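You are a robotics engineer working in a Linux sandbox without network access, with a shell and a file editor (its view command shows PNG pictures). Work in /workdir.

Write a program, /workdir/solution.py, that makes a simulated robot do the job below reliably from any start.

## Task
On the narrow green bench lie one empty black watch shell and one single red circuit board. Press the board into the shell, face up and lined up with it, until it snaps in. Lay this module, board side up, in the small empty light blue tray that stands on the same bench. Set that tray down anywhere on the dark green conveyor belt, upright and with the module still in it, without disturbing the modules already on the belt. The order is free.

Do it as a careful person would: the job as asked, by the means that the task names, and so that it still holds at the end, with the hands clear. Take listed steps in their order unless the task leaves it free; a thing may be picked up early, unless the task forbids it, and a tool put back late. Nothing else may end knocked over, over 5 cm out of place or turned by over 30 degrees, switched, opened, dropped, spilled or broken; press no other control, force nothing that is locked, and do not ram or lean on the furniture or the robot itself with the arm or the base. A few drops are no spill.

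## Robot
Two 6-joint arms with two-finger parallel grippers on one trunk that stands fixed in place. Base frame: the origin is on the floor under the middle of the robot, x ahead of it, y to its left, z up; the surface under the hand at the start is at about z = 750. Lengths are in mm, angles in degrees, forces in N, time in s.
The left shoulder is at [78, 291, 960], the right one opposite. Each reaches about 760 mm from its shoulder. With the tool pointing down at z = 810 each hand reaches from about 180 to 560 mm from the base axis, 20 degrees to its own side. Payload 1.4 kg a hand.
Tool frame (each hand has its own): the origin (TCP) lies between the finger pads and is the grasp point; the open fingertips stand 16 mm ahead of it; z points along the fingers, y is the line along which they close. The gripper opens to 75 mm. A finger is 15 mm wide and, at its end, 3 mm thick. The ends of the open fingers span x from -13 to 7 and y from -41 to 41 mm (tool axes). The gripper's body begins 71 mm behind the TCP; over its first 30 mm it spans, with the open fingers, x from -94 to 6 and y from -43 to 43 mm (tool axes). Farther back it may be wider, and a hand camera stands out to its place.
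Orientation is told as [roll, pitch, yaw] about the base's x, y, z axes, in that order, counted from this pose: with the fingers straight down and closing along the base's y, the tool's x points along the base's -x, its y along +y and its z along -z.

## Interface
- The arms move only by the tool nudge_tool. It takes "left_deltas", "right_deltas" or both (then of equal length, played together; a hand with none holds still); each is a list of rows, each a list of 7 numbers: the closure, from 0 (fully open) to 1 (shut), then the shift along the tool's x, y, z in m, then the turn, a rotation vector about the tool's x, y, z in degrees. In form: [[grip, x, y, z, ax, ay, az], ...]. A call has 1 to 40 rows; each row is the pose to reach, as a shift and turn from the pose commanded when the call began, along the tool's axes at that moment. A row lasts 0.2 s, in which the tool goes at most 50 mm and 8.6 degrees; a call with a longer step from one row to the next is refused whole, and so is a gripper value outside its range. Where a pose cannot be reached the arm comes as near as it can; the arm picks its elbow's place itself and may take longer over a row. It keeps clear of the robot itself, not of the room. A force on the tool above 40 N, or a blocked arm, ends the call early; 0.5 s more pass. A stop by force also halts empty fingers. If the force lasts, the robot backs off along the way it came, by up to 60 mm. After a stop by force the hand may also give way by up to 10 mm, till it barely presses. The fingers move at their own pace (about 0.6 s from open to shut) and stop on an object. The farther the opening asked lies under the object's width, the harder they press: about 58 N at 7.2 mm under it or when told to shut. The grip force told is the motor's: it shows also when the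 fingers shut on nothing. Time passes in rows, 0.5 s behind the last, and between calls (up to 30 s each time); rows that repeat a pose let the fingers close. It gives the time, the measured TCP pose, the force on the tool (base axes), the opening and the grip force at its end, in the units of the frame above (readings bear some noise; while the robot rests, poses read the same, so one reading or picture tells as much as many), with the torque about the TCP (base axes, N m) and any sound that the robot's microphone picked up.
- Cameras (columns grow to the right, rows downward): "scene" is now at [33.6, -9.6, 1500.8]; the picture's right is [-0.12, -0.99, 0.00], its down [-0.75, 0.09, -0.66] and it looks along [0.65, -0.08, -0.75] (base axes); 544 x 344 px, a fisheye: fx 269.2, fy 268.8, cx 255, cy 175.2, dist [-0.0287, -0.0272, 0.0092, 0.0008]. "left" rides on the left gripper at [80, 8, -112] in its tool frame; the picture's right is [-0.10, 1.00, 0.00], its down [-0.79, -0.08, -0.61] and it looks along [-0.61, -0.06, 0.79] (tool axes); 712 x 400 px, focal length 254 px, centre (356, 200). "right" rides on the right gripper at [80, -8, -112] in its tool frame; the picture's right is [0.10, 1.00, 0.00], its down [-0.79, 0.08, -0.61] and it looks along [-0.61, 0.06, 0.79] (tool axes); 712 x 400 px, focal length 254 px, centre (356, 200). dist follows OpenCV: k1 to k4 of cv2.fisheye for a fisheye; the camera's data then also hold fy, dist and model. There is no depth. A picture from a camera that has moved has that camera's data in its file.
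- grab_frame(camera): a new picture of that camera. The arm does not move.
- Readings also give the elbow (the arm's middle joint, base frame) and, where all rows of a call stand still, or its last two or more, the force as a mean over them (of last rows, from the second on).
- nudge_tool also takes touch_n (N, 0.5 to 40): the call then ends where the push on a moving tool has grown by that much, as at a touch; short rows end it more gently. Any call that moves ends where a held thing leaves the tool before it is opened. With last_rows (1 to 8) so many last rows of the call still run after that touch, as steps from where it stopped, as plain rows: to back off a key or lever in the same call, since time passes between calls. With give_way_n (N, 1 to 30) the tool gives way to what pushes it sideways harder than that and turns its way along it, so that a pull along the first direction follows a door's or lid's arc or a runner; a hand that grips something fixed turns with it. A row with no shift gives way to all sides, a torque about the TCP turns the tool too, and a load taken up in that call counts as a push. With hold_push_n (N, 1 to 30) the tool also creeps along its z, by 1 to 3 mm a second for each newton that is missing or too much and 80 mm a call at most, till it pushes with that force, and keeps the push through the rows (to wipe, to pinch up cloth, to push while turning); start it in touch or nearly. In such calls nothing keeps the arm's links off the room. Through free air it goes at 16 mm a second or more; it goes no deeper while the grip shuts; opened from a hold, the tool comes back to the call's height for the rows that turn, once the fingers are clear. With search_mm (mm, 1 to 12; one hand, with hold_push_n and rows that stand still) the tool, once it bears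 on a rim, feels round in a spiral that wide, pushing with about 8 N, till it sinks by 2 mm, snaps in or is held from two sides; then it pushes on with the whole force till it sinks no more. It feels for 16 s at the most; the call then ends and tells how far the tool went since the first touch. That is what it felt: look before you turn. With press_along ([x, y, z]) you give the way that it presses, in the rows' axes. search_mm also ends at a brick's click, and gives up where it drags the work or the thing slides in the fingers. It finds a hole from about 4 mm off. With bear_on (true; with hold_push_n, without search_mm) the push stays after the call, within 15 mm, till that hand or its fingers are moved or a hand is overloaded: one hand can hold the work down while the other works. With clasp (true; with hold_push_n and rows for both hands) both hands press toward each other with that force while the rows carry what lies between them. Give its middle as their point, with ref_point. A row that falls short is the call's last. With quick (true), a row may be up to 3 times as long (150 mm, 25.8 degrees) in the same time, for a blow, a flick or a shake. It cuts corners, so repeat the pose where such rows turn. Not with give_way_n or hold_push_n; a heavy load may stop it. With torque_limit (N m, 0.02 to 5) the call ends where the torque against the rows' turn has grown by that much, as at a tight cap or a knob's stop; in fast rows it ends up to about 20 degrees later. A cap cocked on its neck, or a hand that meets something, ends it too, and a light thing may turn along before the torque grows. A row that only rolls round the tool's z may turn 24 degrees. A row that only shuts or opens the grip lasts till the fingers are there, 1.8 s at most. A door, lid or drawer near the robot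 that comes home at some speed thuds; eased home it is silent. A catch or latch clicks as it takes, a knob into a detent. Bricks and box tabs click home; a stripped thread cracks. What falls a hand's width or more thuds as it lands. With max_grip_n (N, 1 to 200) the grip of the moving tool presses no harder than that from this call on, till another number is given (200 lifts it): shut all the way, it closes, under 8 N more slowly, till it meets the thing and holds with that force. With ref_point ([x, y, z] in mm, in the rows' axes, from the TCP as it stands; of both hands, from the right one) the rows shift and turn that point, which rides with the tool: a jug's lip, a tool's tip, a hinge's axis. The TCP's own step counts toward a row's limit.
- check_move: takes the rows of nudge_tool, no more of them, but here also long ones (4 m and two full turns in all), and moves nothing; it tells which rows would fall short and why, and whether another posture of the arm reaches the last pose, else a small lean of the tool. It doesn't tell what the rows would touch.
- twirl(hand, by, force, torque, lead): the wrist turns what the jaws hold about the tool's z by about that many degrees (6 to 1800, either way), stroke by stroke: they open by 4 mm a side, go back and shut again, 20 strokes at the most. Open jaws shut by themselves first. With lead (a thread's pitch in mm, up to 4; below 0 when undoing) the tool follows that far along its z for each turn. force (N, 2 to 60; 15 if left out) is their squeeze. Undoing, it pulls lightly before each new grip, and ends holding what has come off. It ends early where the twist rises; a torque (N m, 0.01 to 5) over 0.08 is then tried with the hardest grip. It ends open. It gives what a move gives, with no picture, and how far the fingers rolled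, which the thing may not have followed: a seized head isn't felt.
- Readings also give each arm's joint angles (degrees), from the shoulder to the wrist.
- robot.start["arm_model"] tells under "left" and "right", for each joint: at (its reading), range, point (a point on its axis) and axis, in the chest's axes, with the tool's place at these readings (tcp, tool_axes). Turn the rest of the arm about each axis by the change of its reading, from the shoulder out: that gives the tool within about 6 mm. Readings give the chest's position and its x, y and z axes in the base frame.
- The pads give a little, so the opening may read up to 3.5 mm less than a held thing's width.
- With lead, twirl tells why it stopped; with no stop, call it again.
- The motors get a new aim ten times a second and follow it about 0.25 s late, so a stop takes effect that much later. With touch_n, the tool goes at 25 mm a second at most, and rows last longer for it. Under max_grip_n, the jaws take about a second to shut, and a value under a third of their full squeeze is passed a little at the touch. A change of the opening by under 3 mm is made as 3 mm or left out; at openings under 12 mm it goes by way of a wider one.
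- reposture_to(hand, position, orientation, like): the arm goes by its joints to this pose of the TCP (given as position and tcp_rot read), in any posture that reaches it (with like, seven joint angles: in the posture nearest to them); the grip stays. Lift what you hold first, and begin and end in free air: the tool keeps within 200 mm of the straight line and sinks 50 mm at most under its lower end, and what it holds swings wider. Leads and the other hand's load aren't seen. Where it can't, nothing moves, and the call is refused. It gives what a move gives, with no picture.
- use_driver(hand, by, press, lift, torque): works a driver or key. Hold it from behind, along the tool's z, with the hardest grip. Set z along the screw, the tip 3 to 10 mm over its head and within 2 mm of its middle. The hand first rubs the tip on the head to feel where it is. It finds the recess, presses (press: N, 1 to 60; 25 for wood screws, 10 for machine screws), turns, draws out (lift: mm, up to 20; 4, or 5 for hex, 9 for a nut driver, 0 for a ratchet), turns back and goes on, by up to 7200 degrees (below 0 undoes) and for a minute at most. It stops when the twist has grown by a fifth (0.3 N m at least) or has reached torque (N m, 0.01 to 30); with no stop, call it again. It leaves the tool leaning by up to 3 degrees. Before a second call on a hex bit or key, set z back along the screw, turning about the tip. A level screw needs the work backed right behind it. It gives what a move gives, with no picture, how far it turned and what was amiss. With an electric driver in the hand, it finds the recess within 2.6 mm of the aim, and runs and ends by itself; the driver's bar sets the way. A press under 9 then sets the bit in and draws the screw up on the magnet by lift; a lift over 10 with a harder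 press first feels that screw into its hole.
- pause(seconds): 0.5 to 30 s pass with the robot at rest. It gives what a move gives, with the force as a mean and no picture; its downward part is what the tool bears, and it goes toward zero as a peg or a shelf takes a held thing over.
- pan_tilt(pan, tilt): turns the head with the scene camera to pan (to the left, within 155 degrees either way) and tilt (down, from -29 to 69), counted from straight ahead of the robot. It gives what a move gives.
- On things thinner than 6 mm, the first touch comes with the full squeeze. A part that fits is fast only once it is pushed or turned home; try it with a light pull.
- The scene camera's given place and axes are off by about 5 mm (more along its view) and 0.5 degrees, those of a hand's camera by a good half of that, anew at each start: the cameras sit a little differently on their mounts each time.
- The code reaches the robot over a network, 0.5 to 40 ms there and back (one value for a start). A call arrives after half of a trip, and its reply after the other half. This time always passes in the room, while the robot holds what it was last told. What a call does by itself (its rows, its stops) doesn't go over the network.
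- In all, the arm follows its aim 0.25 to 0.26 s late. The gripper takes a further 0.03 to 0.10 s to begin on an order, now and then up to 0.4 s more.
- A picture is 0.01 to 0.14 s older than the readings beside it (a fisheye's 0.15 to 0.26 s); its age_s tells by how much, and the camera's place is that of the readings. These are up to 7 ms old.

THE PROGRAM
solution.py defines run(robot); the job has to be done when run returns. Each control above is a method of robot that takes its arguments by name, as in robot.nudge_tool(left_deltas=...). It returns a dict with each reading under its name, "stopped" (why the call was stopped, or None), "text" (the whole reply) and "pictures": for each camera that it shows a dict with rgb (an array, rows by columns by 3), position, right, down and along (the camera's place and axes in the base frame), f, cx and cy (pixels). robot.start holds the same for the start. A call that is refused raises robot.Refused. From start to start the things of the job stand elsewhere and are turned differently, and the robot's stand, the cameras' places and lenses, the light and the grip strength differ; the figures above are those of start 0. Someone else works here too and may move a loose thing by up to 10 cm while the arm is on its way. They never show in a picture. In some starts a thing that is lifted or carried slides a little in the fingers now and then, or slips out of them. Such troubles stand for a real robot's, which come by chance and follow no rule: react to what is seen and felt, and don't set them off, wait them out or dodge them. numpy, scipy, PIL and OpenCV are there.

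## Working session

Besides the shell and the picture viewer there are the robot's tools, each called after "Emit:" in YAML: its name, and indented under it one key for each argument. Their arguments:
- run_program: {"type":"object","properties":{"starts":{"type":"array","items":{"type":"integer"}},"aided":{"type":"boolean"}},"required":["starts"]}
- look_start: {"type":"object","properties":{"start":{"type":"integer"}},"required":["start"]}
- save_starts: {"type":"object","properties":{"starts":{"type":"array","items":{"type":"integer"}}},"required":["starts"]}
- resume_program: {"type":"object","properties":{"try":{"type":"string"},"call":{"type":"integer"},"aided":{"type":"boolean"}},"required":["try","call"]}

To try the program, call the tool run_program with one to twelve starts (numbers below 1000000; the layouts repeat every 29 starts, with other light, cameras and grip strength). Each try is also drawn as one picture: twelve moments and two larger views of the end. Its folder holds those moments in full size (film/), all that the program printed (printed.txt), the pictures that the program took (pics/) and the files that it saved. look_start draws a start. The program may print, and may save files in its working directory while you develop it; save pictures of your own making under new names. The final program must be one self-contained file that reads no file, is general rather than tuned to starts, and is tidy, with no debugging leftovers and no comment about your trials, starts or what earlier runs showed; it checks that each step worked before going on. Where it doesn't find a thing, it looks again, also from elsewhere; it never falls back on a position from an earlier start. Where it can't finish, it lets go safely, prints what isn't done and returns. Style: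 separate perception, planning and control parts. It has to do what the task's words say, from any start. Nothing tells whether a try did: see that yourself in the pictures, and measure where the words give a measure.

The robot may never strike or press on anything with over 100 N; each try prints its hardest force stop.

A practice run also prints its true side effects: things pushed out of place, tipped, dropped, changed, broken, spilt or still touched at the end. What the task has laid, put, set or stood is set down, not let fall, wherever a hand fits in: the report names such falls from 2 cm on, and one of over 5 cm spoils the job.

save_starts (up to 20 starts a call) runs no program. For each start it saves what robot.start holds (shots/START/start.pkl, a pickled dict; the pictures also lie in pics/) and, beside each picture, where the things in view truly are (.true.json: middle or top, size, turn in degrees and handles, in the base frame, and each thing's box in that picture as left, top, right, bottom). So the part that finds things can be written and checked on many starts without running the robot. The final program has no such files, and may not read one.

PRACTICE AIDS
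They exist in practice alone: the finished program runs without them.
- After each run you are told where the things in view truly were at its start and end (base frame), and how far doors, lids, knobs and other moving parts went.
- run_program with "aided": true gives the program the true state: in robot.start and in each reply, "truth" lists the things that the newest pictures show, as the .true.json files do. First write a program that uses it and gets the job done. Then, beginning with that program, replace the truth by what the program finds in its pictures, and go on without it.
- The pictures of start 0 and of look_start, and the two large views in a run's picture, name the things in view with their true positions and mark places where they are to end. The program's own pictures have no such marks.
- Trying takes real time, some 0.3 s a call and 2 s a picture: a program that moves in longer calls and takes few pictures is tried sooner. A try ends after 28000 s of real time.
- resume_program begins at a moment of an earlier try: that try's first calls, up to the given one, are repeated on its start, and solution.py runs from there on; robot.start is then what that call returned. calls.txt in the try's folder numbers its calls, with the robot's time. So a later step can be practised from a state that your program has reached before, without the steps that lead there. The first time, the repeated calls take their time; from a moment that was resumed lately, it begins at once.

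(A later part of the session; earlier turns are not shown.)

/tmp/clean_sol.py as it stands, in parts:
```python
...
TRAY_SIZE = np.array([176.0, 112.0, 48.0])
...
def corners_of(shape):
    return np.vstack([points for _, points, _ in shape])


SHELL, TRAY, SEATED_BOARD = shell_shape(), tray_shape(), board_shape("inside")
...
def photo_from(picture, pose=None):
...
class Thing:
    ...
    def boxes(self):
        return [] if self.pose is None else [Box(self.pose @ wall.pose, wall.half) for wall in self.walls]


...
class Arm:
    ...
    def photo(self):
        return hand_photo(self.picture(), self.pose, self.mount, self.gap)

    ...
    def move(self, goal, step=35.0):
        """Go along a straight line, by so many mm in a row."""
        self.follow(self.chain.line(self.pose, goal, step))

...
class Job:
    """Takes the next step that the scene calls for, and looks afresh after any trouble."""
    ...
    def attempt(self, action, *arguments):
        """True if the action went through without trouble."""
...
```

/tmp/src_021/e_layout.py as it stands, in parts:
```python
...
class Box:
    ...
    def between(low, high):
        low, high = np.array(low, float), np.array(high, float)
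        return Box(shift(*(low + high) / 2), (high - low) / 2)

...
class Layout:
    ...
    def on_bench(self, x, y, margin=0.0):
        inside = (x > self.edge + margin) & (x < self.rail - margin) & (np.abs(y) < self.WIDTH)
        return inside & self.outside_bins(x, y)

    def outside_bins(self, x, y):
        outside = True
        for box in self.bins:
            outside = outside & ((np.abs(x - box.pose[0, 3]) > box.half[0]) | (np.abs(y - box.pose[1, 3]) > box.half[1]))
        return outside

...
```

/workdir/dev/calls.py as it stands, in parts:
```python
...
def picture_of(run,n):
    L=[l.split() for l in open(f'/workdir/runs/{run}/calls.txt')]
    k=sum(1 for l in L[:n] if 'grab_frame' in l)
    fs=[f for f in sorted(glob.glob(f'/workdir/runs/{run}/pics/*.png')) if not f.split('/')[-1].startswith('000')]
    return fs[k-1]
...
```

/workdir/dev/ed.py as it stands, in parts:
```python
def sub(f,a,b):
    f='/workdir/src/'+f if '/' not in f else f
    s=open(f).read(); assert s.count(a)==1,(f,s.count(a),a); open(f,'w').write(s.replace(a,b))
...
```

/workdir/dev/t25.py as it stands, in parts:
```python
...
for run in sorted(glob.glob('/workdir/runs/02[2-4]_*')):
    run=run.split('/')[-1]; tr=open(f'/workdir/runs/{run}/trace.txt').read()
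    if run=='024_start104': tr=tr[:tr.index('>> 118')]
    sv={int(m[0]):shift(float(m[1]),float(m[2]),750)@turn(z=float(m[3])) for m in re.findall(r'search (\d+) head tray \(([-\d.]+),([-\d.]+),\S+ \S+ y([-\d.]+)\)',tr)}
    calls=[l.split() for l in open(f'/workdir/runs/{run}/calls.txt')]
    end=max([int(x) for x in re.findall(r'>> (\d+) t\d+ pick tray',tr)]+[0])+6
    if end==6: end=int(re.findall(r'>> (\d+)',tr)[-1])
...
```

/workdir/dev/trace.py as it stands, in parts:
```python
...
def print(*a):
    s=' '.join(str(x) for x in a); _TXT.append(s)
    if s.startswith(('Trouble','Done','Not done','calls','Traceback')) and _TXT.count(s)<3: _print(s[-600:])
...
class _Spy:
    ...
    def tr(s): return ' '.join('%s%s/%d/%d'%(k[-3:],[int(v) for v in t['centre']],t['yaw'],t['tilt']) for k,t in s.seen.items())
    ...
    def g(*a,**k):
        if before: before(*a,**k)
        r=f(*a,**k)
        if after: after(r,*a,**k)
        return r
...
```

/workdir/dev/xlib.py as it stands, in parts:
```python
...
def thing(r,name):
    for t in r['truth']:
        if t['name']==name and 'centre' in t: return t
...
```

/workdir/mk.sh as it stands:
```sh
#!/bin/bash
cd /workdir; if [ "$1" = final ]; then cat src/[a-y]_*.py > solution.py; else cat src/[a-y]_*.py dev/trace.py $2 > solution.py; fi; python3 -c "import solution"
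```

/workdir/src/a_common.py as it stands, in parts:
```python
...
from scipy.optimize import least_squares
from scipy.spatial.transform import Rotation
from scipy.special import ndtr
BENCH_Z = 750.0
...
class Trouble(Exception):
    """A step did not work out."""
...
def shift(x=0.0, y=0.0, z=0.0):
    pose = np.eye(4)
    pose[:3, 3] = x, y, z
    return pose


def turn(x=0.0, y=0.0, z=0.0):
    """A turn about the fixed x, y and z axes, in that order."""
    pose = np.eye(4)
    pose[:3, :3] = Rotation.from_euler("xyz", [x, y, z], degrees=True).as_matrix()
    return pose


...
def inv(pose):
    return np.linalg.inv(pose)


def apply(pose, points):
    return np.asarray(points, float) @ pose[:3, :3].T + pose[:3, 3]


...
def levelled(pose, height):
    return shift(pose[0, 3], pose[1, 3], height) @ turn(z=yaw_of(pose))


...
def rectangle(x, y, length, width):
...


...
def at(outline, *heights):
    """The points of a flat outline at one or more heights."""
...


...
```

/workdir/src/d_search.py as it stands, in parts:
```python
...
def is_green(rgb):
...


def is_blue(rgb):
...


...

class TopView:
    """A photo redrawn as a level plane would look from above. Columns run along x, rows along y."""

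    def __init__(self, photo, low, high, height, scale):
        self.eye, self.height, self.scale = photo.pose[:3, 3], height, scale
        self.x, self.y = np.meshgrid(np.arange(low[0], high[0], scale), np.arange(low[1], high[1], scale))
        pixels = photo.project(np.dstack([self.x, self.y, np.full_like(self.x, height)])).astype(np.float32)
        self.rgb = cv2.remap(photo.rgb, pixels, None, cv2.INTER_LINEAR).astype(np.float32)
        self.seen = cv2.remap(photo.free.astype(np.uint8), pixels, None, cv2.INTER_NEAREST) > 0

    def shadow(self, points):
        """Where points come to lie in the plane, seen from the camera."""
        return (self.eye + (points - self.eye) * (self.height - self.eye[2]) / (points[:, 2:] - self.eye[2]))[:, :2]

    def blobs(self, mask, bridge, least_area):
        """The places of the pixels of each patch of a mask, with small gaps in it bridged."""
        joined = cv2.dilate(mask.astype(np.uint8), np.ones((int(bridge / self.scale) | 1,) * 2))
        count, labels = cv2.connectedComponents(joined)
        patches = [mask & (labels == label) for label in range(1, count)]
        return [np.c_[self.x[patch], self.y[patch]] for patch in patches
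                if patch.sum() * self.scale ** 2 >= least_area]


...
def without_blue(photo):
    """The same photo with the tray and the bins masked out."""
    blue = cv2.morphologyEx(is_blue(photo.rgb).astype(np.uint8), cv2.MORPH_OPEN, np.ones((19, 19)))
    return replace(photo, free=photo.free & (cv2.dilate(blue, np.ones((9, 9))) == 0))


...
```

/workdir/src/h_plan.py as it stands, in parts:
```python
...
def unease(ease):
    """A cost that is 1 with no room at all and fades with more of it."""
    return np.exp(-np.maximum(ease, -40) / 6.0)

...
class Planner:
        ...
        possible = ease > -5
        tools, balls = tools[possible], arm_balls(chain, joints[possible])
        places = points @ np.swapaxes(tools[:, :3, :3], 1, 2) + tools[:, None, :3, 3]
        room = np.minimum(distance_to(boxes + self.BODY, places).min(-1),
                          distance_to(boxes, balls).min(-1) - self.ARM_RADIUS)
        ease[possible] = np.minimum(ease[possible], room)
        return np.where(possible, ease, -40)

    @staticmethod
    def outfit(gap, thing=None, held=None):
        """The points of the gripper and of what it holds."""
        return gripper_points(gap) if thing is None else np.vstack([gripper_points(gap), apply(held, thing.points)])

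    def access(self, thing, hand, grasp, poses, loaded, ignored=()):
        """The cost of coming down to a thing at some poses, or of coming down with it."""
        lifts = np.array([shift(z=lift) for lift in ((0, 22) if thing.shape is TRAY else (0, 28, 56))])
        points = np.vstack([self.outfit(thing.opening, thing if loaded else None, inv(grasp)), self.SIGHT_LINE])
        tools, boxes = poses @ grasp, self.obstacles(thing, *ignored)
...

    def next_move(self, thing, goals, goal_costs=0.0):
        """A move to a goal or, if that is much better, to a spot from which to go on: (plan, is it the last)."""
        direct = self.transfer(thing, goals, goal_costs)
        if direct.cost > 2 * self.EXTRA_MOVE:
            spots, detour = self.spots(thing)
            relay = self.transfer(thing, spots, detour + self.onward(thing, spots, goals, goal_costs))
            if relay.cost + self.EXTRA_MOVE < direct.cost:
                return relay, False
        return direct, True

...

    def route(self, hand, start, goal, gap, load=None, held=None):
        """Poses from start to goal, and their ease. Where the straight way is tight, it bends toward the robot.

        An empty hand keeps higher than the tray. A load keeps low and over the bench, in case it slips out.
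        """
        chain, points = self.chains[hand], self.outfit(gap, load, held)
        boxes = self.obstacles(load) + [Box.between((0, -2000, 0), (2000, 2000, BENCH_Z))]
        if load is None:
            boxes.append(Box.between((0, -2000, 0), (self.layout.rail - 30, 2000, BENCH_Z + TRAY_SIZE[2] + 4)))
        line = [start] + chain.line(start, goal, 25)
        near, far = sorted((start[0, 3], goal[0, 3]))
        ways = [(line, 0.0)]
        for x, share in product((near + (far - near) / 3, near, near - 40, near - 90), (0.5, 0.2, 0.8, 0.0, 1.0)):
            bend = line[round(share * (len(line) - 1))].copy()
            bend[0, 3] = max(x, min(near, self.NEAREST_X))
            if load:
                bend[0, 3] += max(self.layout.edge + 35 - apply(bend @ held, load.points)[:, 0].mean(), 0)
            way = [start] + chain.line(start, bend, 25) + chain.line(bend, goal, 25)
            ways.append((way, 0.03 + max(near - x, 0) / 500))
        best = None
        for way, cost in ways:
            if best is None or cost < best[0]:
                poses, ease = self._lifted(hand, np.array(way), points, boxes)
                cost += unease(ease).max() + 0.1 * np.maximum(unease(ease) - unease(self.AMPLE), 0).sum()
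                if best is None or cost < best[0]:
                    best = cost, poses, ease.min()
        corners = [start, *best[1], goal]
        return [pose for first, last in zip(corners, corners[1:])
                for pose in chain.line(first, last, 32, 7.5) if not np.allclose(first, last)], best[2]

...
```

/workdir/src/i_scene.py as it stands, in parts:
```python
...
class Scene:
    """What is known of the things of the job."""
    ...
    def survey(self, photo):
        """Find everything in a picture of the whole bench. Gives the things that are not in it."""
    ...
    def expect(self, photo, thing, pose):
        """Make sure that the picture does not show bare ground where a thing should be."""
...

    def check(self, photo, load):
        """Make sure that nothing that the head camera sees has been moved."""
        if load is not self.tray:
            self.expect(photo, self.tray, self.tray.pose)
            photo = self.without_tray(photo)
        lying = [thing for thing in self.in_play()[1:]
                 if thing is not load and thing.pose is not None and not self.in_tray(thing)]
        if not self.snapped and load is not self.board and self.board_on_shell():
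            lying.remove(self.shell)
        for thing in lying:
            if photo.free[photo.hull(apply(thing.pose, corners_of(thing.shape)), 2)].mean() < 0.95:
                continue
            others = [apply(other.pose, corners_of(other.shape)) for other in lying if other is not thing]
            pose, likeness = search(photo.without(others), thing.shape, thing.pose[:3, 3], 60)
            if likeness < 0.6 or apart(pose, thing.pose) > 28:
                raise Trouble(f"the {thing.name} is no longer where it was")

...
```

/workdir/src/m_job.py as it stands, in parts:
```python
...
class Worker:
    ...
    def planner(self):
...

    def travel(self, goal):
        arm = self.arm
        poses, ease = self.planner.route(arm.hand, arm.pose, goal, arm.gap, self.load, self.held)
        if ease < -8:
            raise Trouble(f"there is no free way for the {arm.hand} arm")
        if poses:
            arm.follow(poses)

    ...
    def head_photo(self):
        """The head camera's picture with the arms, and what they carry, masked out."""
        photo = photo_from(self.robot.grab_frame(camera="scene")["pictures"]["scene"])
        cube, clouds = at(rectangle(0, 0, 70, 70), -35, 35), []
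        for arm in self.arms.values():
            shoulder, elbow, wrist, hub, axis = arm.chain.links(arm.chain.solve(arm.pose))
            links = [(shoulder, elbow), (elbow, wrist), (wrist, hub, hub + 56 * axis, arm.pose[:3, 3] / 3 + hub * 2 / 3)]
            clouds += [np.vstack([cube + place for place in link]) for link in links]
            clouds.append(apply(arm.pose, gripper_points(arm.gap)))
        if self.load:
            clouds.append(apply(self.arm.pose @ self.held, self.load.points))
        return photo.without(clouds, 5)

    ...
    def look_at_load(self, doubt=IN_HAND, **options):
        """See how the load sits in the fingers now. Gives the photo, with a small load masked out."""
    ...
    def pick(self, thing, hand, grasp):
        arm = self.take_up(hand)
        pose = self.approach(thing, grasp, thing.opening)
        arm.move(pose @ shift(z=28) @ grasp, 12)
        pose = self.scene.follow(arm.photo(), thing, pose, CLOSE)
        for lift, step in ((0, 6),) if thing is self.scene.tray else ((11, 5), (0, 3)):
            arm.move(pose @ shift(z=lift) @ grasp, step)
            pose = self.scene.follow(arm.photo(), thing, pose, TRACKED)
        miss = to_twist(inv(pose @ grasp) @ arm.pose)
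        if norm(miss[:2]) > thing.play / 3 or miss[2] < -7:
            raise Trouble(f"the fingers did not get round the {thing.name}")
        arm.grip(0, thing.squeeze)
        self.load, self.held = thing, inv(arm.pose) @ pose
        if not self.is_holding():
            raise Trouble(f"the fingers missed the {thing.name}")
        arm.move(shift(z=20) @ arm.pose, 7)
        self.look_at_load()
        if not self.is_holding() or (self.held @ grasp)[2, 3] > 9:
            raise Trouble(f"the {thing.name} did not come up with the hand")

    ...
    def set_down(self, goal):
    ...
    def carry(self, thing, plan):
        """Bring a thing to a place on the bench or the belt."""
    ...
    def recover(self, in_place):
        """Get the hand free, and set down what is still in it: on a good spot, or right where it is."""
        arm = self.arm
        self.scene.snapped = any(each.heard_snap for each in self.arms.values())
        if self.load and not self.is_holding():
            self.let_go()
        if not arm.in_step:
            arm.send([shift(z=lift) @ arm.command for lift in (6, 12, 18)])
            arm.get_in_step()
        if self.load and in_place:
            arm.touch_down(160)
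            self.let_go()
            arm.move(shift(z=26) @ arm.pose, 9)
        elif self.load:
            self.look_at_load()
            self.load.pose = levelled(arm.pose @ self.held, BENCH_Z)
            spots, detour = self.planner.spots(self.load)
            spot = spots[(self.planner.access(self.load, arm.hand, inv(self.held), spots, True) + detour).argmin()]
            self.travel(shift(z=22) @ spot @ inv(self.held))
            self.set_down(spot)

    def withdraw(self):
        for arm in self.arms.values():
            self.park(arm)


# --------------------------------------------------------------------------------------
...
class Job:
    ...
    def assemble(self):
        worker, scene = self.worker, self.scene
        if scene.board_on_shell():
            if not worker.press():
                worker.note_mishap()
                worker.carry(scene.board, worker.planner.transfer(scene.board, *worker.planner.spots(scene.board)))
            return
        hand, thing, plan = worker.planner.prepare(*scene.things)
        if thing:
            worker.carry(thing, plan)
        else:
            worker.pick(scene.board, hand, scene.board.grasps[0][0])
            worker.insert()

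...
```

View /workdir/pics/o.png

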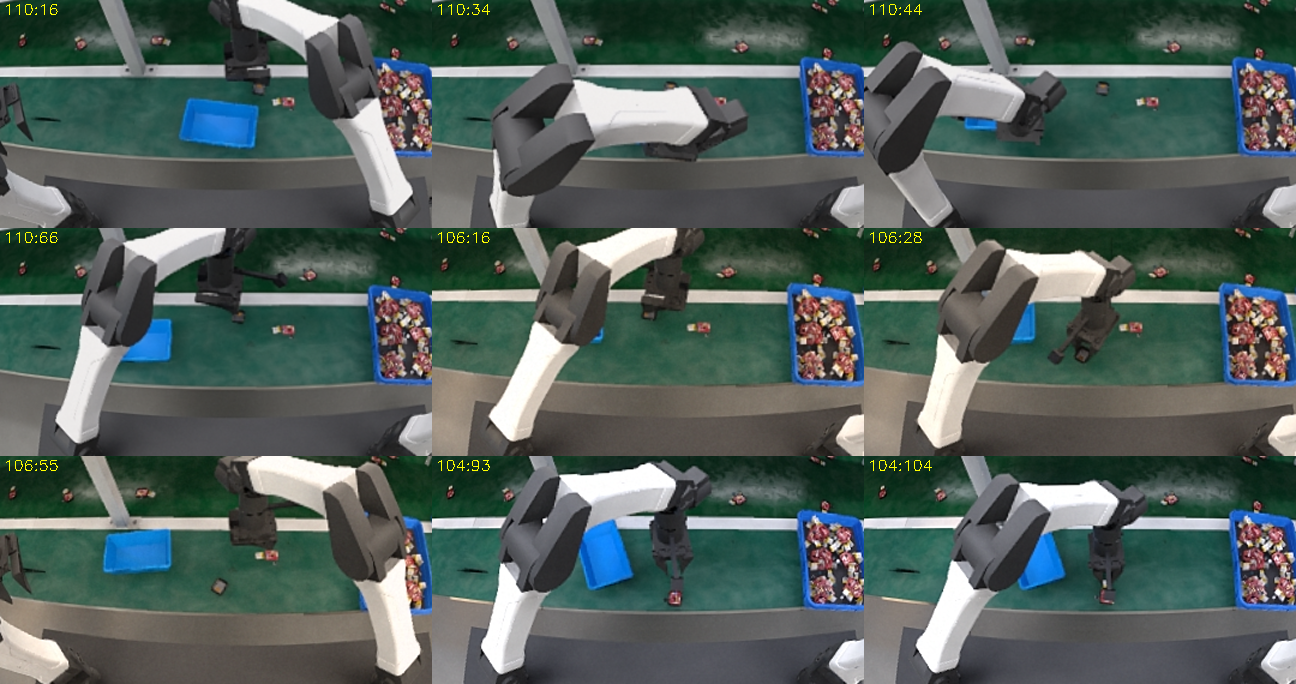

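```bash
cd /workdir; export OMP_NUM_THREADS=1; python3 - <<'E'
exec(open('dev/ed.py').read())
sub('d_search.py','''class TopView:''','''def solid(mask, size=3):
    """A mask without what is thinner than so many pixels."""
    return cv2.morphologyEx(mask.astype(np.uint8), cv2.MORPH_OPEN, np.ones((size, size))) > 0


class TopView:''')
sub('d_search.py','''    def blobs(self''','''    def gap_to(self, points):
        """How far each pixel lies from the shadow of the hull of some points."""
        corners = np.round((self.shadow(points) - (self.x[0, 0], self.y[0, 0])) / self.scale).astype(np.int32)
        outside = cv2.fillConvexPoly(np.ones(self.x.shape, np.uint8), cv2.convexHull(corners), 0)
        return cv2.distanceTransform(outside, cv2.DIST_L2, 3) * self.scale

    def blobs(self''')
sub('d_search.py','''    blue = cv2.morphologyEx(is_blue(photo.rgb).astype(np.uint8), cv2.MORPH_OPEN, np.ones((19, 19)))
''','''    blue = solid(is_blue(photo.rgb), 19).astype(np.uint8)
''')
sub('i_scene.py','''    def check(self, photo, load):
        """Make sure that nothing that the head camera sees has been moved."""
        if load is not self.tray:
            self.expect(photo, self.tray, self.tray.pose)
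''','''    def check_tray(self, photo):
        """Make sure that the head camera sees no ground where the tray should be, and no tray beside that.

        The arms are neither blue nor green, so all of the picture counts.
        """
        pose = self.tray.pose
        view = TopView(photo, pose[:2, 3] - 220, pose[:2, 3] + 220, pose[2, 3] + TRAY_SIZE[2], 3.0)
        gap = view.gap_to(apply(pose, corners_of(TRAY)))
        beside = (gap > 18) & (gap < 115) & self.layout.outside_bins(view.x, view.y)
        inside = view.gap_to(apply(pose, at(rectangle(0, 0, *TRAY_SIZE[:2] - 36), TRAY_SIZE[2]))) == 0
        if view.blobs(solid(is_blue(view.rgb) & beside | is_green(view.rgb) & inside), 0, 450):
            raise Trouble("the tray is no longer where it was")

    def check(self, photo, load):
        """Make sure that nothing that the head camera sees has been moved."""
        if load is not self.tray:
            self.check_tray(photo)
''')
sub('e_layout.py','''    @staticmethod
    def _view_of''','''    def clutter(self, photo):
        """The places on the bench that the photo does not show to be bare."""
        view = self._view_of(photo)
        covered = solid(~is_green(view.rgb)) & self.on_bench(view.x, view.y, 10)
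        return np.c_[view.x[covered], view.y[covered]]

    @staticmethod
    def _view_of''')
sub('h_plan.py','''    def next_move(self''','''    def refuge(self, hand, thing, held, clutter):
        """The best spot for a thing in the hand that keeps it and the fingers clear of the clutter."""
        spots, detour = self.spots(thing)
        points = apply(inv(held), self.outfit(thing.opening, thing, held))
        places = points[points[:, 2] < TRAY_SIZE[2] + 6] @ np.swapaxes(spots[:, :2, :3], 1, 2) + spots[:, None, :2, 3]
        room = KDTree(clutter).query(places, distance_upper_bound=80)[0].min(-1)
        crowding = np.minimum(unease((room - 15) / 2), 1.5)
        return spots[(self.access(thing, hand, inv(held), spots, True) + detour + crowding).argmin()]

    def next_move(self''')
sub('a_common.py','from scipy.spatial.transform','from scipy.spatial import KDTree\nfrom scipy.spatial.transform')
sub('h_plan.py','''    def route(self, hand, start, goal, gap, load=None, held=None):
        """Poses from start to goal, and their ease. Where the straight way is tight, it bends toward the robot.

        An empty hand keeps higher than the tray. A load keeps low and over the bench, in case it slips out.
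        """''','''    def route(self, hand, start, goal, gap, load=None, held=None, high=False):
        """Poses from start to goal, and their ease. Where the straight way is tight, it bends toward the robot.

        An empty hand keeps higher than the tray. A load keeps over the bench, and low unless told otherwise.
        """''')
sub('h_plan.py','        if load is None:\n            boxes.append','        if load is None or high:\n            boxes.append')
sub('m_job.py','''    def travel(self, goal):
        arm = self.arm
        poses, ease = self.planner.route(arm.hand, arm.pose, goal, arm.gap, self.load, self.held)''','''    def travel(self, goal, high=False):
        arm = self.arm
        poses, ease = self.planner.route(arm.hand, arm.pose, goal, arm.gap, self.load, self.held, high)''')
between('m_job.py','''        elif self.load:
            self.look_at_load()''','    def withdraw','''        elif self.load:
            self.put_aside()

    def put_aside(self):
        """Set the load on a spot that is seen to be bare. The tray may be anywhere, so the way leads over its top."""
        load = self.load
        self.look_at_load()
        load.pose = levelled(self.arm.pose @ self.held, BENCH_Z)
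        spot = self.planner.refuge(self.arm.hand, load, self.held, self.scene.layout.clutter(self.head_photo()))
        self.travel(shift(z=22) @ spot @ inv(self.held), high=load is not self.scene.tray)
        self.set_down(spot)

''')
sub('m_job.py','''        arm.move(pose @ shift(z=28) @ grasp, 12)
        pose = self.scene.follow''','''        arm.move(pose @ shift(z=28) @ grasp, 12)
        self.scene.check_tray(self.head_photo())
        pose = self.scene.follow''')
sub('m_job.py','''        if thing:
            worker.carry(thing, plan)
''','''        if thing:
            worker.carry(thing, plan)
            self.must_survey = thing is scene.tray
''')
E
./mk.sh; cd dev; cat > t26.py <<'E'
from replay import *
import json,re
def head(run,n):
    f=picture_of(run,n); j=json.load(open(f[:-4]+'.json')); j['rgb']=cv2.imread(f)[...,::-1].copy(); return photo_from(j)
worst=[]
for run in sorted(glob.glob('/workdir/runs/02[1-4]_*')):
    run=run.split('/')[-1]; tr=open(f'/workdir/runs/{run}/trace.txt').read()
    if run=='024_start104': tr=tr[:tr.index('>> 118')]
    sv={int(m[0]):shift(float(m[1]),float(m[2]),750)@turn(z=float(m[3])) for m in re.findall(r'search (\d+) head tray \(([-\d.]+),([-\d.]+),\S+ \S+ y([-\d.]+)\)',tr)}
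    calls=[l.split() for l in open(f'/workdir/runs/{run}/calls.txt')]
    end=max([int(x) for x in re.findall(r'>> (\d+) t\d+ pick tray',tr)]+[0])+6
    if end==6: end=int(re.findall(r'>> (\d+)',tr)[-1])
    sc=Scene(); sc.survey(head(run,min(sv))); o=[]; g=[]
    for n in list(range(min(sv),end))+[max(sv)]:
        if calls[n-1][-1]=='grab_frame' and 'scene' in picture_of(run,n):
            sc.tray.pose=P=sv[max(k for k in sv if k<=n)]; ph=head(run,n)
            try:
                sc.check_tray(ph)
                view=TopView(ph,P[:2,3]-220,P[:2,3]+220,798,3.0); ins=view.gap_to(apply(P,at(rectangle(0,0,140,76),48)))==0
                r,gr,b=np.moveaxis(view.rgb,-1,0); m=np.minimum(gr-1.15*r-4,gr-.88*b)[ins]; g.append(np.sort(m)[-50])
            except Trouble: o.append(n)
    print(run,o,'%.1f'%max(g),end=' | ',flush=True)
E
python3 t26.py
```

```text
021_start0 [29, 54] -6.9 | 021_start10 [112] -9.5 | 021_start11 [] -6.5 | 021_start12 [] -8.3 | 021_start4 [172] -7.4 | 021_start5 [] -22.5 | 021_start6 [] -6.0 | 021_start7 [] -22.9 | 021_start8 [] -7.5 | 021_start9 [] -9.8 | 022_start13 [] -6.1 | 022_start15 [] -12.4 | 022_start16 [] -8.5 | 022_start18 [] -9.2 | 022_start19 [] -7.6 | 022_start20 [] -7.0 | 022_start21 [] -23.9 | 022_start22 [] -7.6 | 022_start24 [] -5.0 | 022_start25 [] -23.5 | 022_start26 [] -9.1 | 022_start27 [] -6.6 | 023_start12 [] -21.2 | 023_start17 [] -10.0 | 023_start20 [] -6.2 | 023_start22 [] -7.4 | 023_start23 [] -20.4 | 023_start49 [56] -9.5 | 023_start6 [] -6.8 | 023_start8 [] -7.5 | 024_start100 [] -6.0 | 024_start101 [] -11.2 | 024_start102 [] -6.8 | 024_start103 [] -8.8 | 024_start104 [93, 104] -75.8 | 024_start105 [] -8.3 | 024_start106 [16, 28, 55] -4.9 | 024_start107 [] -5.5 | 024_start108 [116] -8.0 | 024_start109 [] -4.8 | 024_start110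 [44, 66, 79, 99, 112, 151, 177] -7.4 | 024_start111 [] -6.0 | 
```

```bash
cd /workdir; for r in 021_start0 021_start10 021_start4; do echo == $r; grep -E "^>>|Trouble" runs/$r/trace.txt | grep -oE "^>> [0-9]+ t[0-9]+ [a-z_]+|ray\[[^ ]+ [^ ]+ [^ ]+|Trouble.{0,50}" | paste -sd' ' | sed 's/>>/\n/g' | awk '{k=$4" "$5; if(k!=p) print; p=k}' | cut -c1-150; done; cat > /tmp/after.py <<'E'
E
ls runs/024_start104; sed -n 100,108p runs/024_start104/calls.txt
```

```text
== 021_start0

 6 t8 carry ray[294, 184, 774]/165/0 
 30 t37 set_down ray[349, 202, 774]/166/0 
 77 t98 lower_into 
 102 t116 press ray[349, 202, 774]/166/0 
 176 t208 set_down ray[611, 23, 787]/46/1 
 186 t217 survey ray[608, 24, 773]/46/2
== 021_start10

 6 t8 carry ray[377, 95, 774]/154/0 
 61 t65 lower_into 
 78 t82 press ray[377, 95, 774]/154/0 
 112 t122 recover ray[397, 183, 774]/153/0 
 167 t191 set_down ray[655, 81, 807]/169/3 
 176 t199 survey ray[647, 88, 770]/169/0
== 021_start4

 6 t8 pick ray[359, 113, 774]/43/0 
 31 t37 lower_into 
 58 t58 press ray[359, 113, 774]/43/0 
 111 t104 lower_into 
 138 t124 press ray[359, 113, 774]/43/0 
 172 t164 recover ray[363, 209, 774]/44/0 
 228 t236 set_down ray[633, 65, 785]/93/5 
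 237 t243 survey ray[637, 63, 775]/93/5
calls.txt
film
film.png
log.pkl
pics
printed.txt
solution.py
trace.txt
100 107.3 s grab_frame
101 109.8 s nudge_tool
102 110.9 s nudge_tool
103 110.9 s grab_frame
104 111.9 s grab_frame
105 115.0 s nudge_tool
106 115.0 s grab_frame
107 116.1 s grab_frame
108 119.5 s nudge_tool
```

Emit:
run_program:
  starts: [104,108,4,10,21,106]
  aided: true

```text
start 104: the program ran to its end; ended at 196 s after 173 calls; force stops 0; side effects: none; picture: runs/025_start104/film.png
truly, at the start (base frame, mm): wet-glued watch module middle [296.0, -30.0, 755.0], turned -2.0 degrees; small light blue tray top [344.0, 224.0, 754.0], turned 16.0 degrees; small light blue tray middle [344.0, 224.0, 774.0], turned 16.0 degrees; green conveyor belt middle [715.0, 0.0, 711.0], turned 90.0 degrees; wet-glued red circuit board middle [413.0, -127.0, 754.0], turned 90.0 degrees; red circuit board middle [324.0, -386.0, 792.0], turned 118.0 degrees; red circuit board middle [285.0, -389.0, 786.0], turned 68.0 degrees; red circuit board middle [293.0, -378.0, 779.0], turned 26.0 degrees; red circuit board middle [360.0, -397.0, 786.0], turned 84.0 degrees; red circuit board middle [279.0, -404.0, 794.0], turned -158.0 degrees; red circuit board middle [382.0, -396.0, 782.0], turned 158.0 degrees; fitted red circuit board middle [619.0, 223.0, 752.0], turned -94.0 degrees; red circuit board middle [305.0, -420.0, 789.0], turned 23.0 degrees; red circuit board middle [302.0, -412.0, 783.0], turned -45.0 degrees; red circuit board middle [303.0, -426.0, 786.0], turned -60.0 degrees; red circuit board middle [399.0, -412.0, 801.0], turned 38.0 degrees
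truly, at the end (base frame, mm): wet-glued watch module middle [631.0, 30.0, 755.0], turned 81.0 degrees; small light blue tray top [632.0, 63.0, 750.0], turned 81.0 degrees; small light blue tray middle [632.0, 63.0, 770.0], turned 81.0 degrees; green conveyor belt middle [715.0, 0.0, 711.0], turned 90.0 degrees; red circuit board middle [284.0, -493.0, 796.0], turned 111.0 degrees; red circuit board middle [269.0, -519.0, 781.0], turned -176.0 degrees; red circuit board middle [279.0, -404.0, 794.0], turned -158.0 degrees; red circuit board middle [299.0, -483.0, 786.0], turned 137.0 degrees; red circuit board middle [276.0, -520.0, 776.0], turned -163.0 degrees; red circuit board middle [299.0, -479.0, 780.0], turned 11.0 degrees; red circuit board middle [303.0, -426.0, 786.0], turned -60.0 degrees; red circuit board middle [285.0, -389.0, 786.0], turned 68.0 degrees; red circuit board middle [305.0, -420.0, 789.0], turned 23.0 degrees; red circuit board middle [302.0, -412.0, 783.0], turned -45.0 degrees; red circuit board middle [313.0, -521.0, 788.0], turned -104.0 degrees; red circuit board middle [301.0, -435.0, 775.0], turned -57.0 degrees
Trouble: stopped in row 3 (left hand): the held thing left the tool; the commanded pose is now the measured one
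Done: the tray stands on the belt with the module in it.
calls 173 t 196.1 cpu 31

start 108: the program ran to its end; ended at 214 s after 188 calls; force stops 0; side effects: none; picture: runs/025_start108/film.png
truly, at the start (base frame, mm): wet-glued watch module middle [283.0, -88.0, 755.0], turned -173.0 degrees; small light blue tray top [346.0, 104.0, 754.0], turned -76.0 degrees; small light blue tray middle [346.0, 104.0, 774.0], turned -76.0 degrees; green conveyor belt middle [716.0, -50.0, 711.0], turned 90.0 degrees; wet-glued red circuit board middle [412.0, -177.0, 754.0], turned 90.0 degrees; red circuit board middle [324.0, -436.0, 792.0], turned 118.0 degrees; red circuit board middle [285.0, -439.0, 786.0], turned 68.0 degrees; red circuit board middle [293.0, -428.0, 779.0], turned 26.0 degrees; red circuit board middle [360.0, -447.0, 786.0], turned 84.0 degrees; red circuit board middle [382.0, -446.0, 782.0], turned 158.0 degrees; red circuit board middle [279.0, -454.0, 794.0], turned -158.0 degrees; red circuit board middle [305.0, -470.0, 789.0], turned 23.0 degrees; red circuit board middle [399.0, -463.0, 801.0], turned 38.0 degrees; red circuit board middle [302.0, -462.0, 783.0], turned -45.0 degrees; red circuit board middle [303.0, -476.0, 786.0], turned -60.0 degrees; red circuit board middle [387.0, -468.0, 785.0], turned -24.0 degrees
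truly, at the end (base frame, mm): wet-glued watch module middle [669.0, -117.0, 755.0], turned -179.0 degrees; small light blue tray top [650.0, -124.0, 750.0], turned -179.0 degrees; small light blue tray middle [650.0, -124.0, 770.0], turned -179.0 degrees; green conveyor belt middle [716.0, -50.0, 711.0], turned 90.0 degrees; red circuit board middle [279.0, -454.0, 794.0], turned -158.0 degrees; red circuit board middle [285.0, -439.0, 786.0], turned 68.0 degrees; red circuit board middle [303.0, -476.0, 786.0], turned -60.0 degrees; red circuit board middle [305.0, -470.0, 789.0], turned 23.0 degrees; red circuit board middle [302.0, -462.0, 783.0], turned -45.0 degrees; red circuit board middle [284.0, -543.0, 796.0], turned 111.0 degrees; red circuit board middle [293.0, -428.0, 779.0], turned 26.0 degrees; red circuit board middle [324.0, -436.0, 792.0], turned 118.0 degrees; red circuit board middle [301.0, -486.0, 775.0], turned -57.0 degrees; red circuit board middle [299.0, -533.0, 786.0], turned 137.0 degrees; red circuit board middle [269.0, -569.0, 781.0], turned -176.0 degrees; red circuit board middle [298.0, -529.0, 780.0], turned 11.0 degrees
Done: the tray stands on the belt with the module in it.
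calls 188 t 214.4 cpu 31

start 4: the program ran to its end; ended at 182 s after 157 calls; force stops 0; side effects: none; picture: runs/025_start4/film.png
truly, at the start (base frame, mm): wet-glued watch module middle [363.0, -24.0, 755.0], turned 12.0 degrees; small light blue tray top [359.0, 113.0, 754.0], turned 43.0 degrees; small light blue tray middle [359.0, 113.0, 774.0], turned 43.0 degrees; green conveyor belt middle [715.0, 0.0, 711.0], turned 90.0 degrees; wet-glued red circuit board middle [413.0, -127.0, 754.0], turned 90.0 degrees; red circuit board middle [285.0, -389.0, 786.0], turned 68.0 degrees; red circuit board middle [324.0, -386.0, 792.0], turned 118.0 degrees; red circuit board middle [293.0, -378.0, 779.0], turned 26.0 degrees; red circuit board middle [279.0, -404.0, 794.0], turned -158.0 degrees; red circuit board middle [360.0, -397.0, 786.0], turned 84.0 degrees; red circuit board middle [382.0, -396.0, 782.0], turned 158.0 degrees; red circuit board middle [305.0, -420.0, 789.0], turned 23.0 degrees; red circuit board middle [302.0, -412.0, 783.0], turned -45.0 degrees; red circuit board middle [303.0, -426.0, 786.0], turned -60.0 degrees; red circuit board middle [399.0, -412.0, 801.0], turned 38.0 degrees; red circuit board middle [387.0, -418.0, 785.0], turned -24.0 degrees
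truly, at the end (base frame, mm): wet-glued watch module middle [641.0, 42.0, 755.0], turned 92.0 degrees; small light blue tray top [635.0, 65.0, 750.0], turned 92.0 degrees; small light blue tray middle [635.0, 65.0, 770.0], turned 92.0 degrees; green conveyor belt middle [715.0, 0.0, 711.0], turned 90.0 degrees; red circuit board middle [284.0, -493.0, 796.0], turned 111.0 degrees; red circuit board middle [279.0, -404.0, 794.0], turned -158.0 degrees; red circuit board middle [269.0, -519.0, 781.0], turned -176.0 degrees; red circuit board middle [299.0, -483.0, 786.0], turned 137.0 degrees; red circuit board middle [276.0, -520.0, 776.0], turned -163.0 degrees; red circuit board middle [303.0, -426.0, 786.0], turned -60.0 degrees; red circuit board middle [285.0, -389.0, 786.0], turned 68.0 degrees; red circuit board middle [299.0, -479.0, 780.0], turned 11.0 degrees; red circuit board middle [305.0, -420.0, 789.0], turned 23.0 degrees; red circuit board middle [302.0, -412.0, 783.0], turned -45.0 degrees; red circuit board middle [301.0, -435.0, 775.0], turned -57.0 degrees; red circuit board middle [313.0, -521.0, 788.0], turned -104.0 degrees
Trouble: the tray is no longer where it was
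Done: the tray stands on the belt with the module in it.
calls 157 t 182.4 cpu 30

start 10: the program ran to its end; ended at 209 s after 185 calls; force stops 0; side effects: none; picture: runs/025_start10/film.png
truly, at the start (base frame, mm): wet-glued watch module middle [329.0, -41.0, 755.0], turned 40.0 degrees; small light blue tray top [377.0, 95.0, 754.0], turned 154.0 degrees; small light blue tray middle [377.0, 95.0, 774.0], turned 154.0 degrees; green conveyor belt middle [716.0, 0.0, 711.0], turned 90.0 degrees; wet-glued red circuit board middle [412.0, -127.0, 754.0], turned 90.0 degrees; red circuit board middle [324.0, -386.0, 792.0], turned 118.0 degrees; red circuit board middle [293.0, -378.0, 779.0], turned 26.0 degrees; red circuit board middle [285.0, -389.0, 786.0], turned 68.0 degrees; red circuit board middle [382.0, -396.0, 782.0], turned 158.0 degrees; red circuit board middle [360.0, -397.0, 786.0], turned 84.0 degrees; red circuit board middle [399.0, -413.0, 801.0], turned 38.0 degrees; red circuit board middle [279.0, -404.0, 794.0], turned -158.0 degrees; red circuit board middle [305.0, -420.0, 789.0], turned 23.0 degrees; red circuit board middle [387.0, -418.0, 785.0], turned -24.0 degrees; red circuit board middle [303.0, -426.0, 786.0], turned -60.0 degrees; red circuit board middle [302.0, -412.0, 783.0], turned -45.0 degrees
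truly, at the end (base frame, mm): wet-glued watch module middle [618.0, -8.0, 755.0], turned -80.0 degrees; small light blue tray top [631.0, -33.0, 750.0], turned 100.0 degrees; small light blue tray middle [631.0, -33.0, 770.0], turned 100.0 degrees; green conveyor belt middle [716.0, 0.0, 711.0], turned 90.0 degrees; red circuit board middle [284.0, -493.0, 796.0], turned 111.0 degrees; red circuit board middle [269.0, -519.0, 781.0], turned -176.0 degrees; red circuit board middle [279.0, -404.0, 794.0], turned -158.0 degrees; red circuit board middle [299.0, -483.0, 786.0], turned 137.0 degrees; red circuit board middle [276.0, -520.0, 776.0], turned -163.0 degrees; red circuit board middle [303.0, -426.0, 786.0], turned -60.0 degrees; red circuit board middle [298.0, -479.0, 780.0], turned 11.0 degrees; red circuit board middle [285.0, -389.0, 786.0], turned 68.0 degrees; red circuit board middle [305.0, -420.0, 789.0], turned 23.0 degrees; red circuit board middle [302.0, -412.0, 783.0], turned -45.0 degrees; red circuit board middle [301.0, -436.0, 775.0], turned -57.0 degrees; red circuit board middle [313.0, -522.0, 788.0], turned -104.0 degrees
Done: the tray stands on the belt with the module in it.
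calls 185 t 208.6 cpu 29

start 21: the program ran to its end; ended at 207 s after 181 calls; force stops 0; side effects: none; picture: runs/025_start21/film.png
truly, at the start (base frame, mm): wet-glued watch module middle [283.0, -88.0, 755.0], turned -173.0 degrees; small light blue tray top [346.0, 104.0, 754.0], turned -76.0 degrees; small light blue tray middle [346.0, 104.0, 774.0], turned -76.0 degrees; green conveyor belt middle [716.0, -50.0, 711.0], turned 90.0 degrees; wet-glued red circuit board middle [412.0, -177.0, 754.0], turned 90.0 degrees; red circuit board middle [324.0, -436.0, 792.0], turned 118.0 degrees; red circuit board middle [293.0, -428.0, 779.0], turned 26.0 degrees; red circuit board middle [285.0, -439.0, 786.0], turned 68.0 degrees; red circuit board middle [382.0, -446.0, 782.0], turned 158.0 degrees; red circuit board middle [360.0, -447.0, 786.0], turned 84.0 degrees; red circuit board middle [399.0, -463.0, 801.0], turned 38.0 degrees; red circuit board middle [279.0, -454.0, 794.0], turned -158.0 degrees; red circuit board middle [305.0, -470.0, 789.0], turned 23.0 degrees; red circuit board middle [387.0, -468.0, 785.0], turned -24.0 degrees; red circuit board middle [303.0, -476.0, 786.0], turned -60.0 degrees; red circuit board middle [302.0, -462.0, 783.0], turned -45.0 degrees
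truly, at the end (base frame, mm): wet-glued watch module middle [602.0, -129.0, 755.0], turned -92.0 degrees; small light blue tray top [610.0, -128.0, 750.0], turned -90.0 degrees; small light blue tray middle [610.0, -128.0, 770.0], turned -90.0 degrees; green conveyor belt middle [716.0, -50.0, 711.0], turned 90.0 degrees; red circuit board middle [279.0, -454.0, 794.0], turned -158.0 degrees; red circuit board middle [285.0, -439.0, 786.0], turned 68.0 degrees; red circuit board middle [303.0, -476.0, 786.0], turned -60.0 degrees; red circuit board middle [305.0, -470.0, 789.0], turned 23.0 degrees; red circuit board middle [302.0, -462.0, 783.0], turned -45.0 degrees; red circuit board middle [293.0, -428.0, 779.0], turned 26.0 degrees; red circuit board middle [284.0, -543.0, 796.0], turned 111.0 degrees; red circuit board middle [324.0, -436.0, 792.0], turned 118.0 degrees; red circuit board middle [301.0, -486.0, 775.0], turned -57.0 degrees; red circuit board middle [299.0, -533.0, 786.0], turned 137.0 degrees; red circuit board middle [269.0, -569.0, 781.0], turned -176.0 degrees; red circuit board middle [298.0, -529.0, 780.0], turned 11.0 degrees
Trouble: the shell is no longer where it was
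Done: the tray stands on the belt with the module in it.
calls 181 t 207.2 cpu 30

start 106: the program ran to its end; ended at 219 s after 194 calls; force stops 0; side effects: none; picture: runs/025_start106/film.png
truly, at the start (base frame, mm): wet-glued watch module middle [457.0, 51.0, 755.0], turned -99.0 degrees; small light blue tray top [419.0, 184.0, 754.0], turned 98.0 degrees; small light blue tray middle [419.0, 184.0, 774.0], turned 98.0 degrees; green conveyor belt middle [716.0, 50.0, 711.0], turned 90.0 degrees; wet-glued red circuit board middle [412.0, -77.0, 754.0], turned 90.0 degrees; red circuit board middle [324.0, -336.0, 792.0], turned 118.0 degrees; red circuit board middle [285.0, -339.0, 786.0], turned 68.0 degrees; red circuit board middle [293.0, -328.0, 779.0], turned 26.0 degrees; red circuit board middle [360.0, -347.0, 786.0], turned 84.0 degrees; red circuit board middle [279.0, -354.0, 794.0], turned -158.0 degrees; red circuit board middle [382.0, -346.0, 782.0], turned 158.0 degrees; red circuit board middle [305.0, -370.0, 789.0], turned 23.0 degrees; red circuit board middle [302.0, -362.0, 783.0], turned -45.0 degrees; red circuit board middle [303.0, -376.0, 786.0], turned -60.0 degrees; red circuit board middle [399.0, -363.0, 801.0], turned 38.0 degrees; red circuit board middle [387.0, -368.0, 785.0], turned -24.0 degrees
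truly, at the end (base frame, mm): wet-glued watch module middle [672.0, 116.0, 755.0], turned -131.0 degrees; small light blue tray top [661.0, 93.0, 750.0], turned 50.0 degrees; small light blue tray middle [661.0, 93.0, 770.0], turned 50.0 degrees; green conveyor belt middle [716.0, 50.0, 711.0], turned 90.0 degrees; red circuit board middle [284.0, -443.0, 796.0], turned 111.0 degrees; red circuit board middle [269.0, -469.0, 781.0], turned -176.0 degrees; red circuit board middle [276.0, -470.0, 776.0], turned -163.0 degrees; red circuit board middle [299.0, -433.0, 786.0], turned 137.0 degrees; red circuit board middle [313.0, -472.0, 788.0], turned -104.0 degrees; red circuit board middle [298.0, -429.0, 780.0], turned 11.0 degrees; red circuit board middle [285.0, -477.0, 779.0], turned -76.0 degrees; red circuit board middle [279.0, -354.0, 794.0], turned -158.0 degrees; red circuit board middle [312.0, -477.0, 786.0], turned -23.0 degrees; red circuit board middle [303.0, -376.0, 786.0], turned -60.0 degrees; red circuit board middle [305.0, -370.0, 789.0], turned 23.0 degrees; red circuit board middle [301.0, -386.0, 775.0], turned -57.0 degrees
Done: the tray stands on the belt with the module in it.
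calls 194 t 219.1 cpu 31
```

```bash
cd /workdir; cat > dev/h1.py <<'E'

_work=Job.work
def _resumed(job):
    w,sc=job.worker,job.scene
    sc.snapped=True; arm=w.arm=w.arms['left']; arm.heard_snap=True; arm.closure=1
    sc.survey(w.head_photo())
    sc.tray.pose=shift(346,226,750)@turn(z=20)
    arm.mount=shift(2.49,1.07,3.05)@arm.mount; arm.calibrated=True
    w.load=sc.module; w.held=inv(arm.pose)@shift(327.2,215.7,810.8)@turn(z=20)
    job.attempt(w.recover,False)
    _work(job)
Job.work=_resumed
E
./mk.sh x dev/h1.py
```

```text
(no output)
```

Emit:
resume_program:
  try: "024_start104"
  call: 105
  aided: true

```text
start 104: the program ran to its end; ended at 318 s after 135 calls; force stops 0; side effects: none; picture: runs/026_start104/film.png
truly, at the start (base frame, mm): wet-glued watch module middle [296.0, -30.0, 755.0], turned -2.0 degrees; small light blue tray top [344.0, 224.0, 754.0], turned 16.0 degrees; small light blue tray middle [344.0, 224.0, 774.0], turned 16.0 degrees; green conveyor belt middle [715.0, 0.0, 711.0], turned 90.0 degrees; wet-glued red circuit board middle [413.0, -127.0, 754.0], turned 90.0 degrees; red circuit board middle [324.0, -386.0, 792.0], turned 118.0 degrees; red circuit board middle [285.0, -389.0, 786.0], turned 68.0 degrees; red circuit board middle [293.0, -378.0, 779.0], turned 26.0 degrees; red circuit board middle [360.0, -397.0, 786.0], turned 84.0 degrees; red circuit board middle [279.0, -404.0, 794.0], turned -158.0 degrees; red circuit board middle [382.0, -396.0, 782.0], turned 158.0 degrees; fitted red circuit board middle [619.0, 223.0, 752.0], turned -94.0 degrees; red circuit board middle [305.0, -420.0, 789.0], turned 23.0 degrees; red circuit board middle [302.0, -412.0, 783.0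], turned -45.0 degrees; red circuit board middle [303.0, -426.0, 786.0], turned -60.0 degrees; red circuit board middle [399.0, -412.0, 801.0], turned 38.0 degrees
truly, at the end (base frame, mm): wet-glued watch module middle [374.0, 160.0, 759.0], turned 13.0 degrees; small light blue tray top [400.0, 169.0, 754.0], turned 13.0 degrees; small light blue tray middle [400.0, 169.0, 774.0], turned 13.0 degrees; green conveyor belt middle [715.0, 0.0, 711.0], turned 90.0 degrees; red circuit board middle [284.0, -493.0, 796.0], turned 111.0 degrees; red circuit board middle [269.0, -519.0, 781.0], turned -176.0 degrees; red circuit board middle [279.0, -404.0, 794.0], turned -158.0 degrees; red circuit board middle [299.0, -483.0, 786.0], turned 137.0 degrees; red circuit board middle [276.0, -520.0, 776.0], turned -163.0 degrees; red circuit board middle [299.0, -479.0, 780.0], turned 11.0 degrees; red circuit board middle [303.0, -426.0, 786.0], turned -60.0 degrees; red circuit board middle [285.0, -389.0, 786.0], turned 68.0 degrees; red circuit board middle [305.0, -420.0, 789.0], turned 23.0 degrees; red circuit board middle [302.0, -412.0, 783.0], turned -45.0 degrees; red circuit board middle [313.0, -521.0, 788.0], turned -104.0 degrees; red circuit board middle [301.0, -435.0, 775.0], turned -57.0 degrees
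Trouble: stopped in row 7 (left hand): the arm was blocked; the commanded pose is now the measured one
Trouble: stopped in row 14 (left hand): the arm was blocked (forearm on something outside); the commanded pose is now the measured one
Trouble: stopped in row 14 (left hand): the arm was blocked; the commanded pose is now the measured one
Trouble: stopped in row 14 (left hand): the arm was blocked; the commanded pose is now the measured one
Trouble: stopped in row 14 (left hand): the arm was blocked (forearm on something outside); the commanded pose is now the measured one
Not done: set the tray on the belt; see that all is in its place.
calls 135 t 318.0 cpu 40
```

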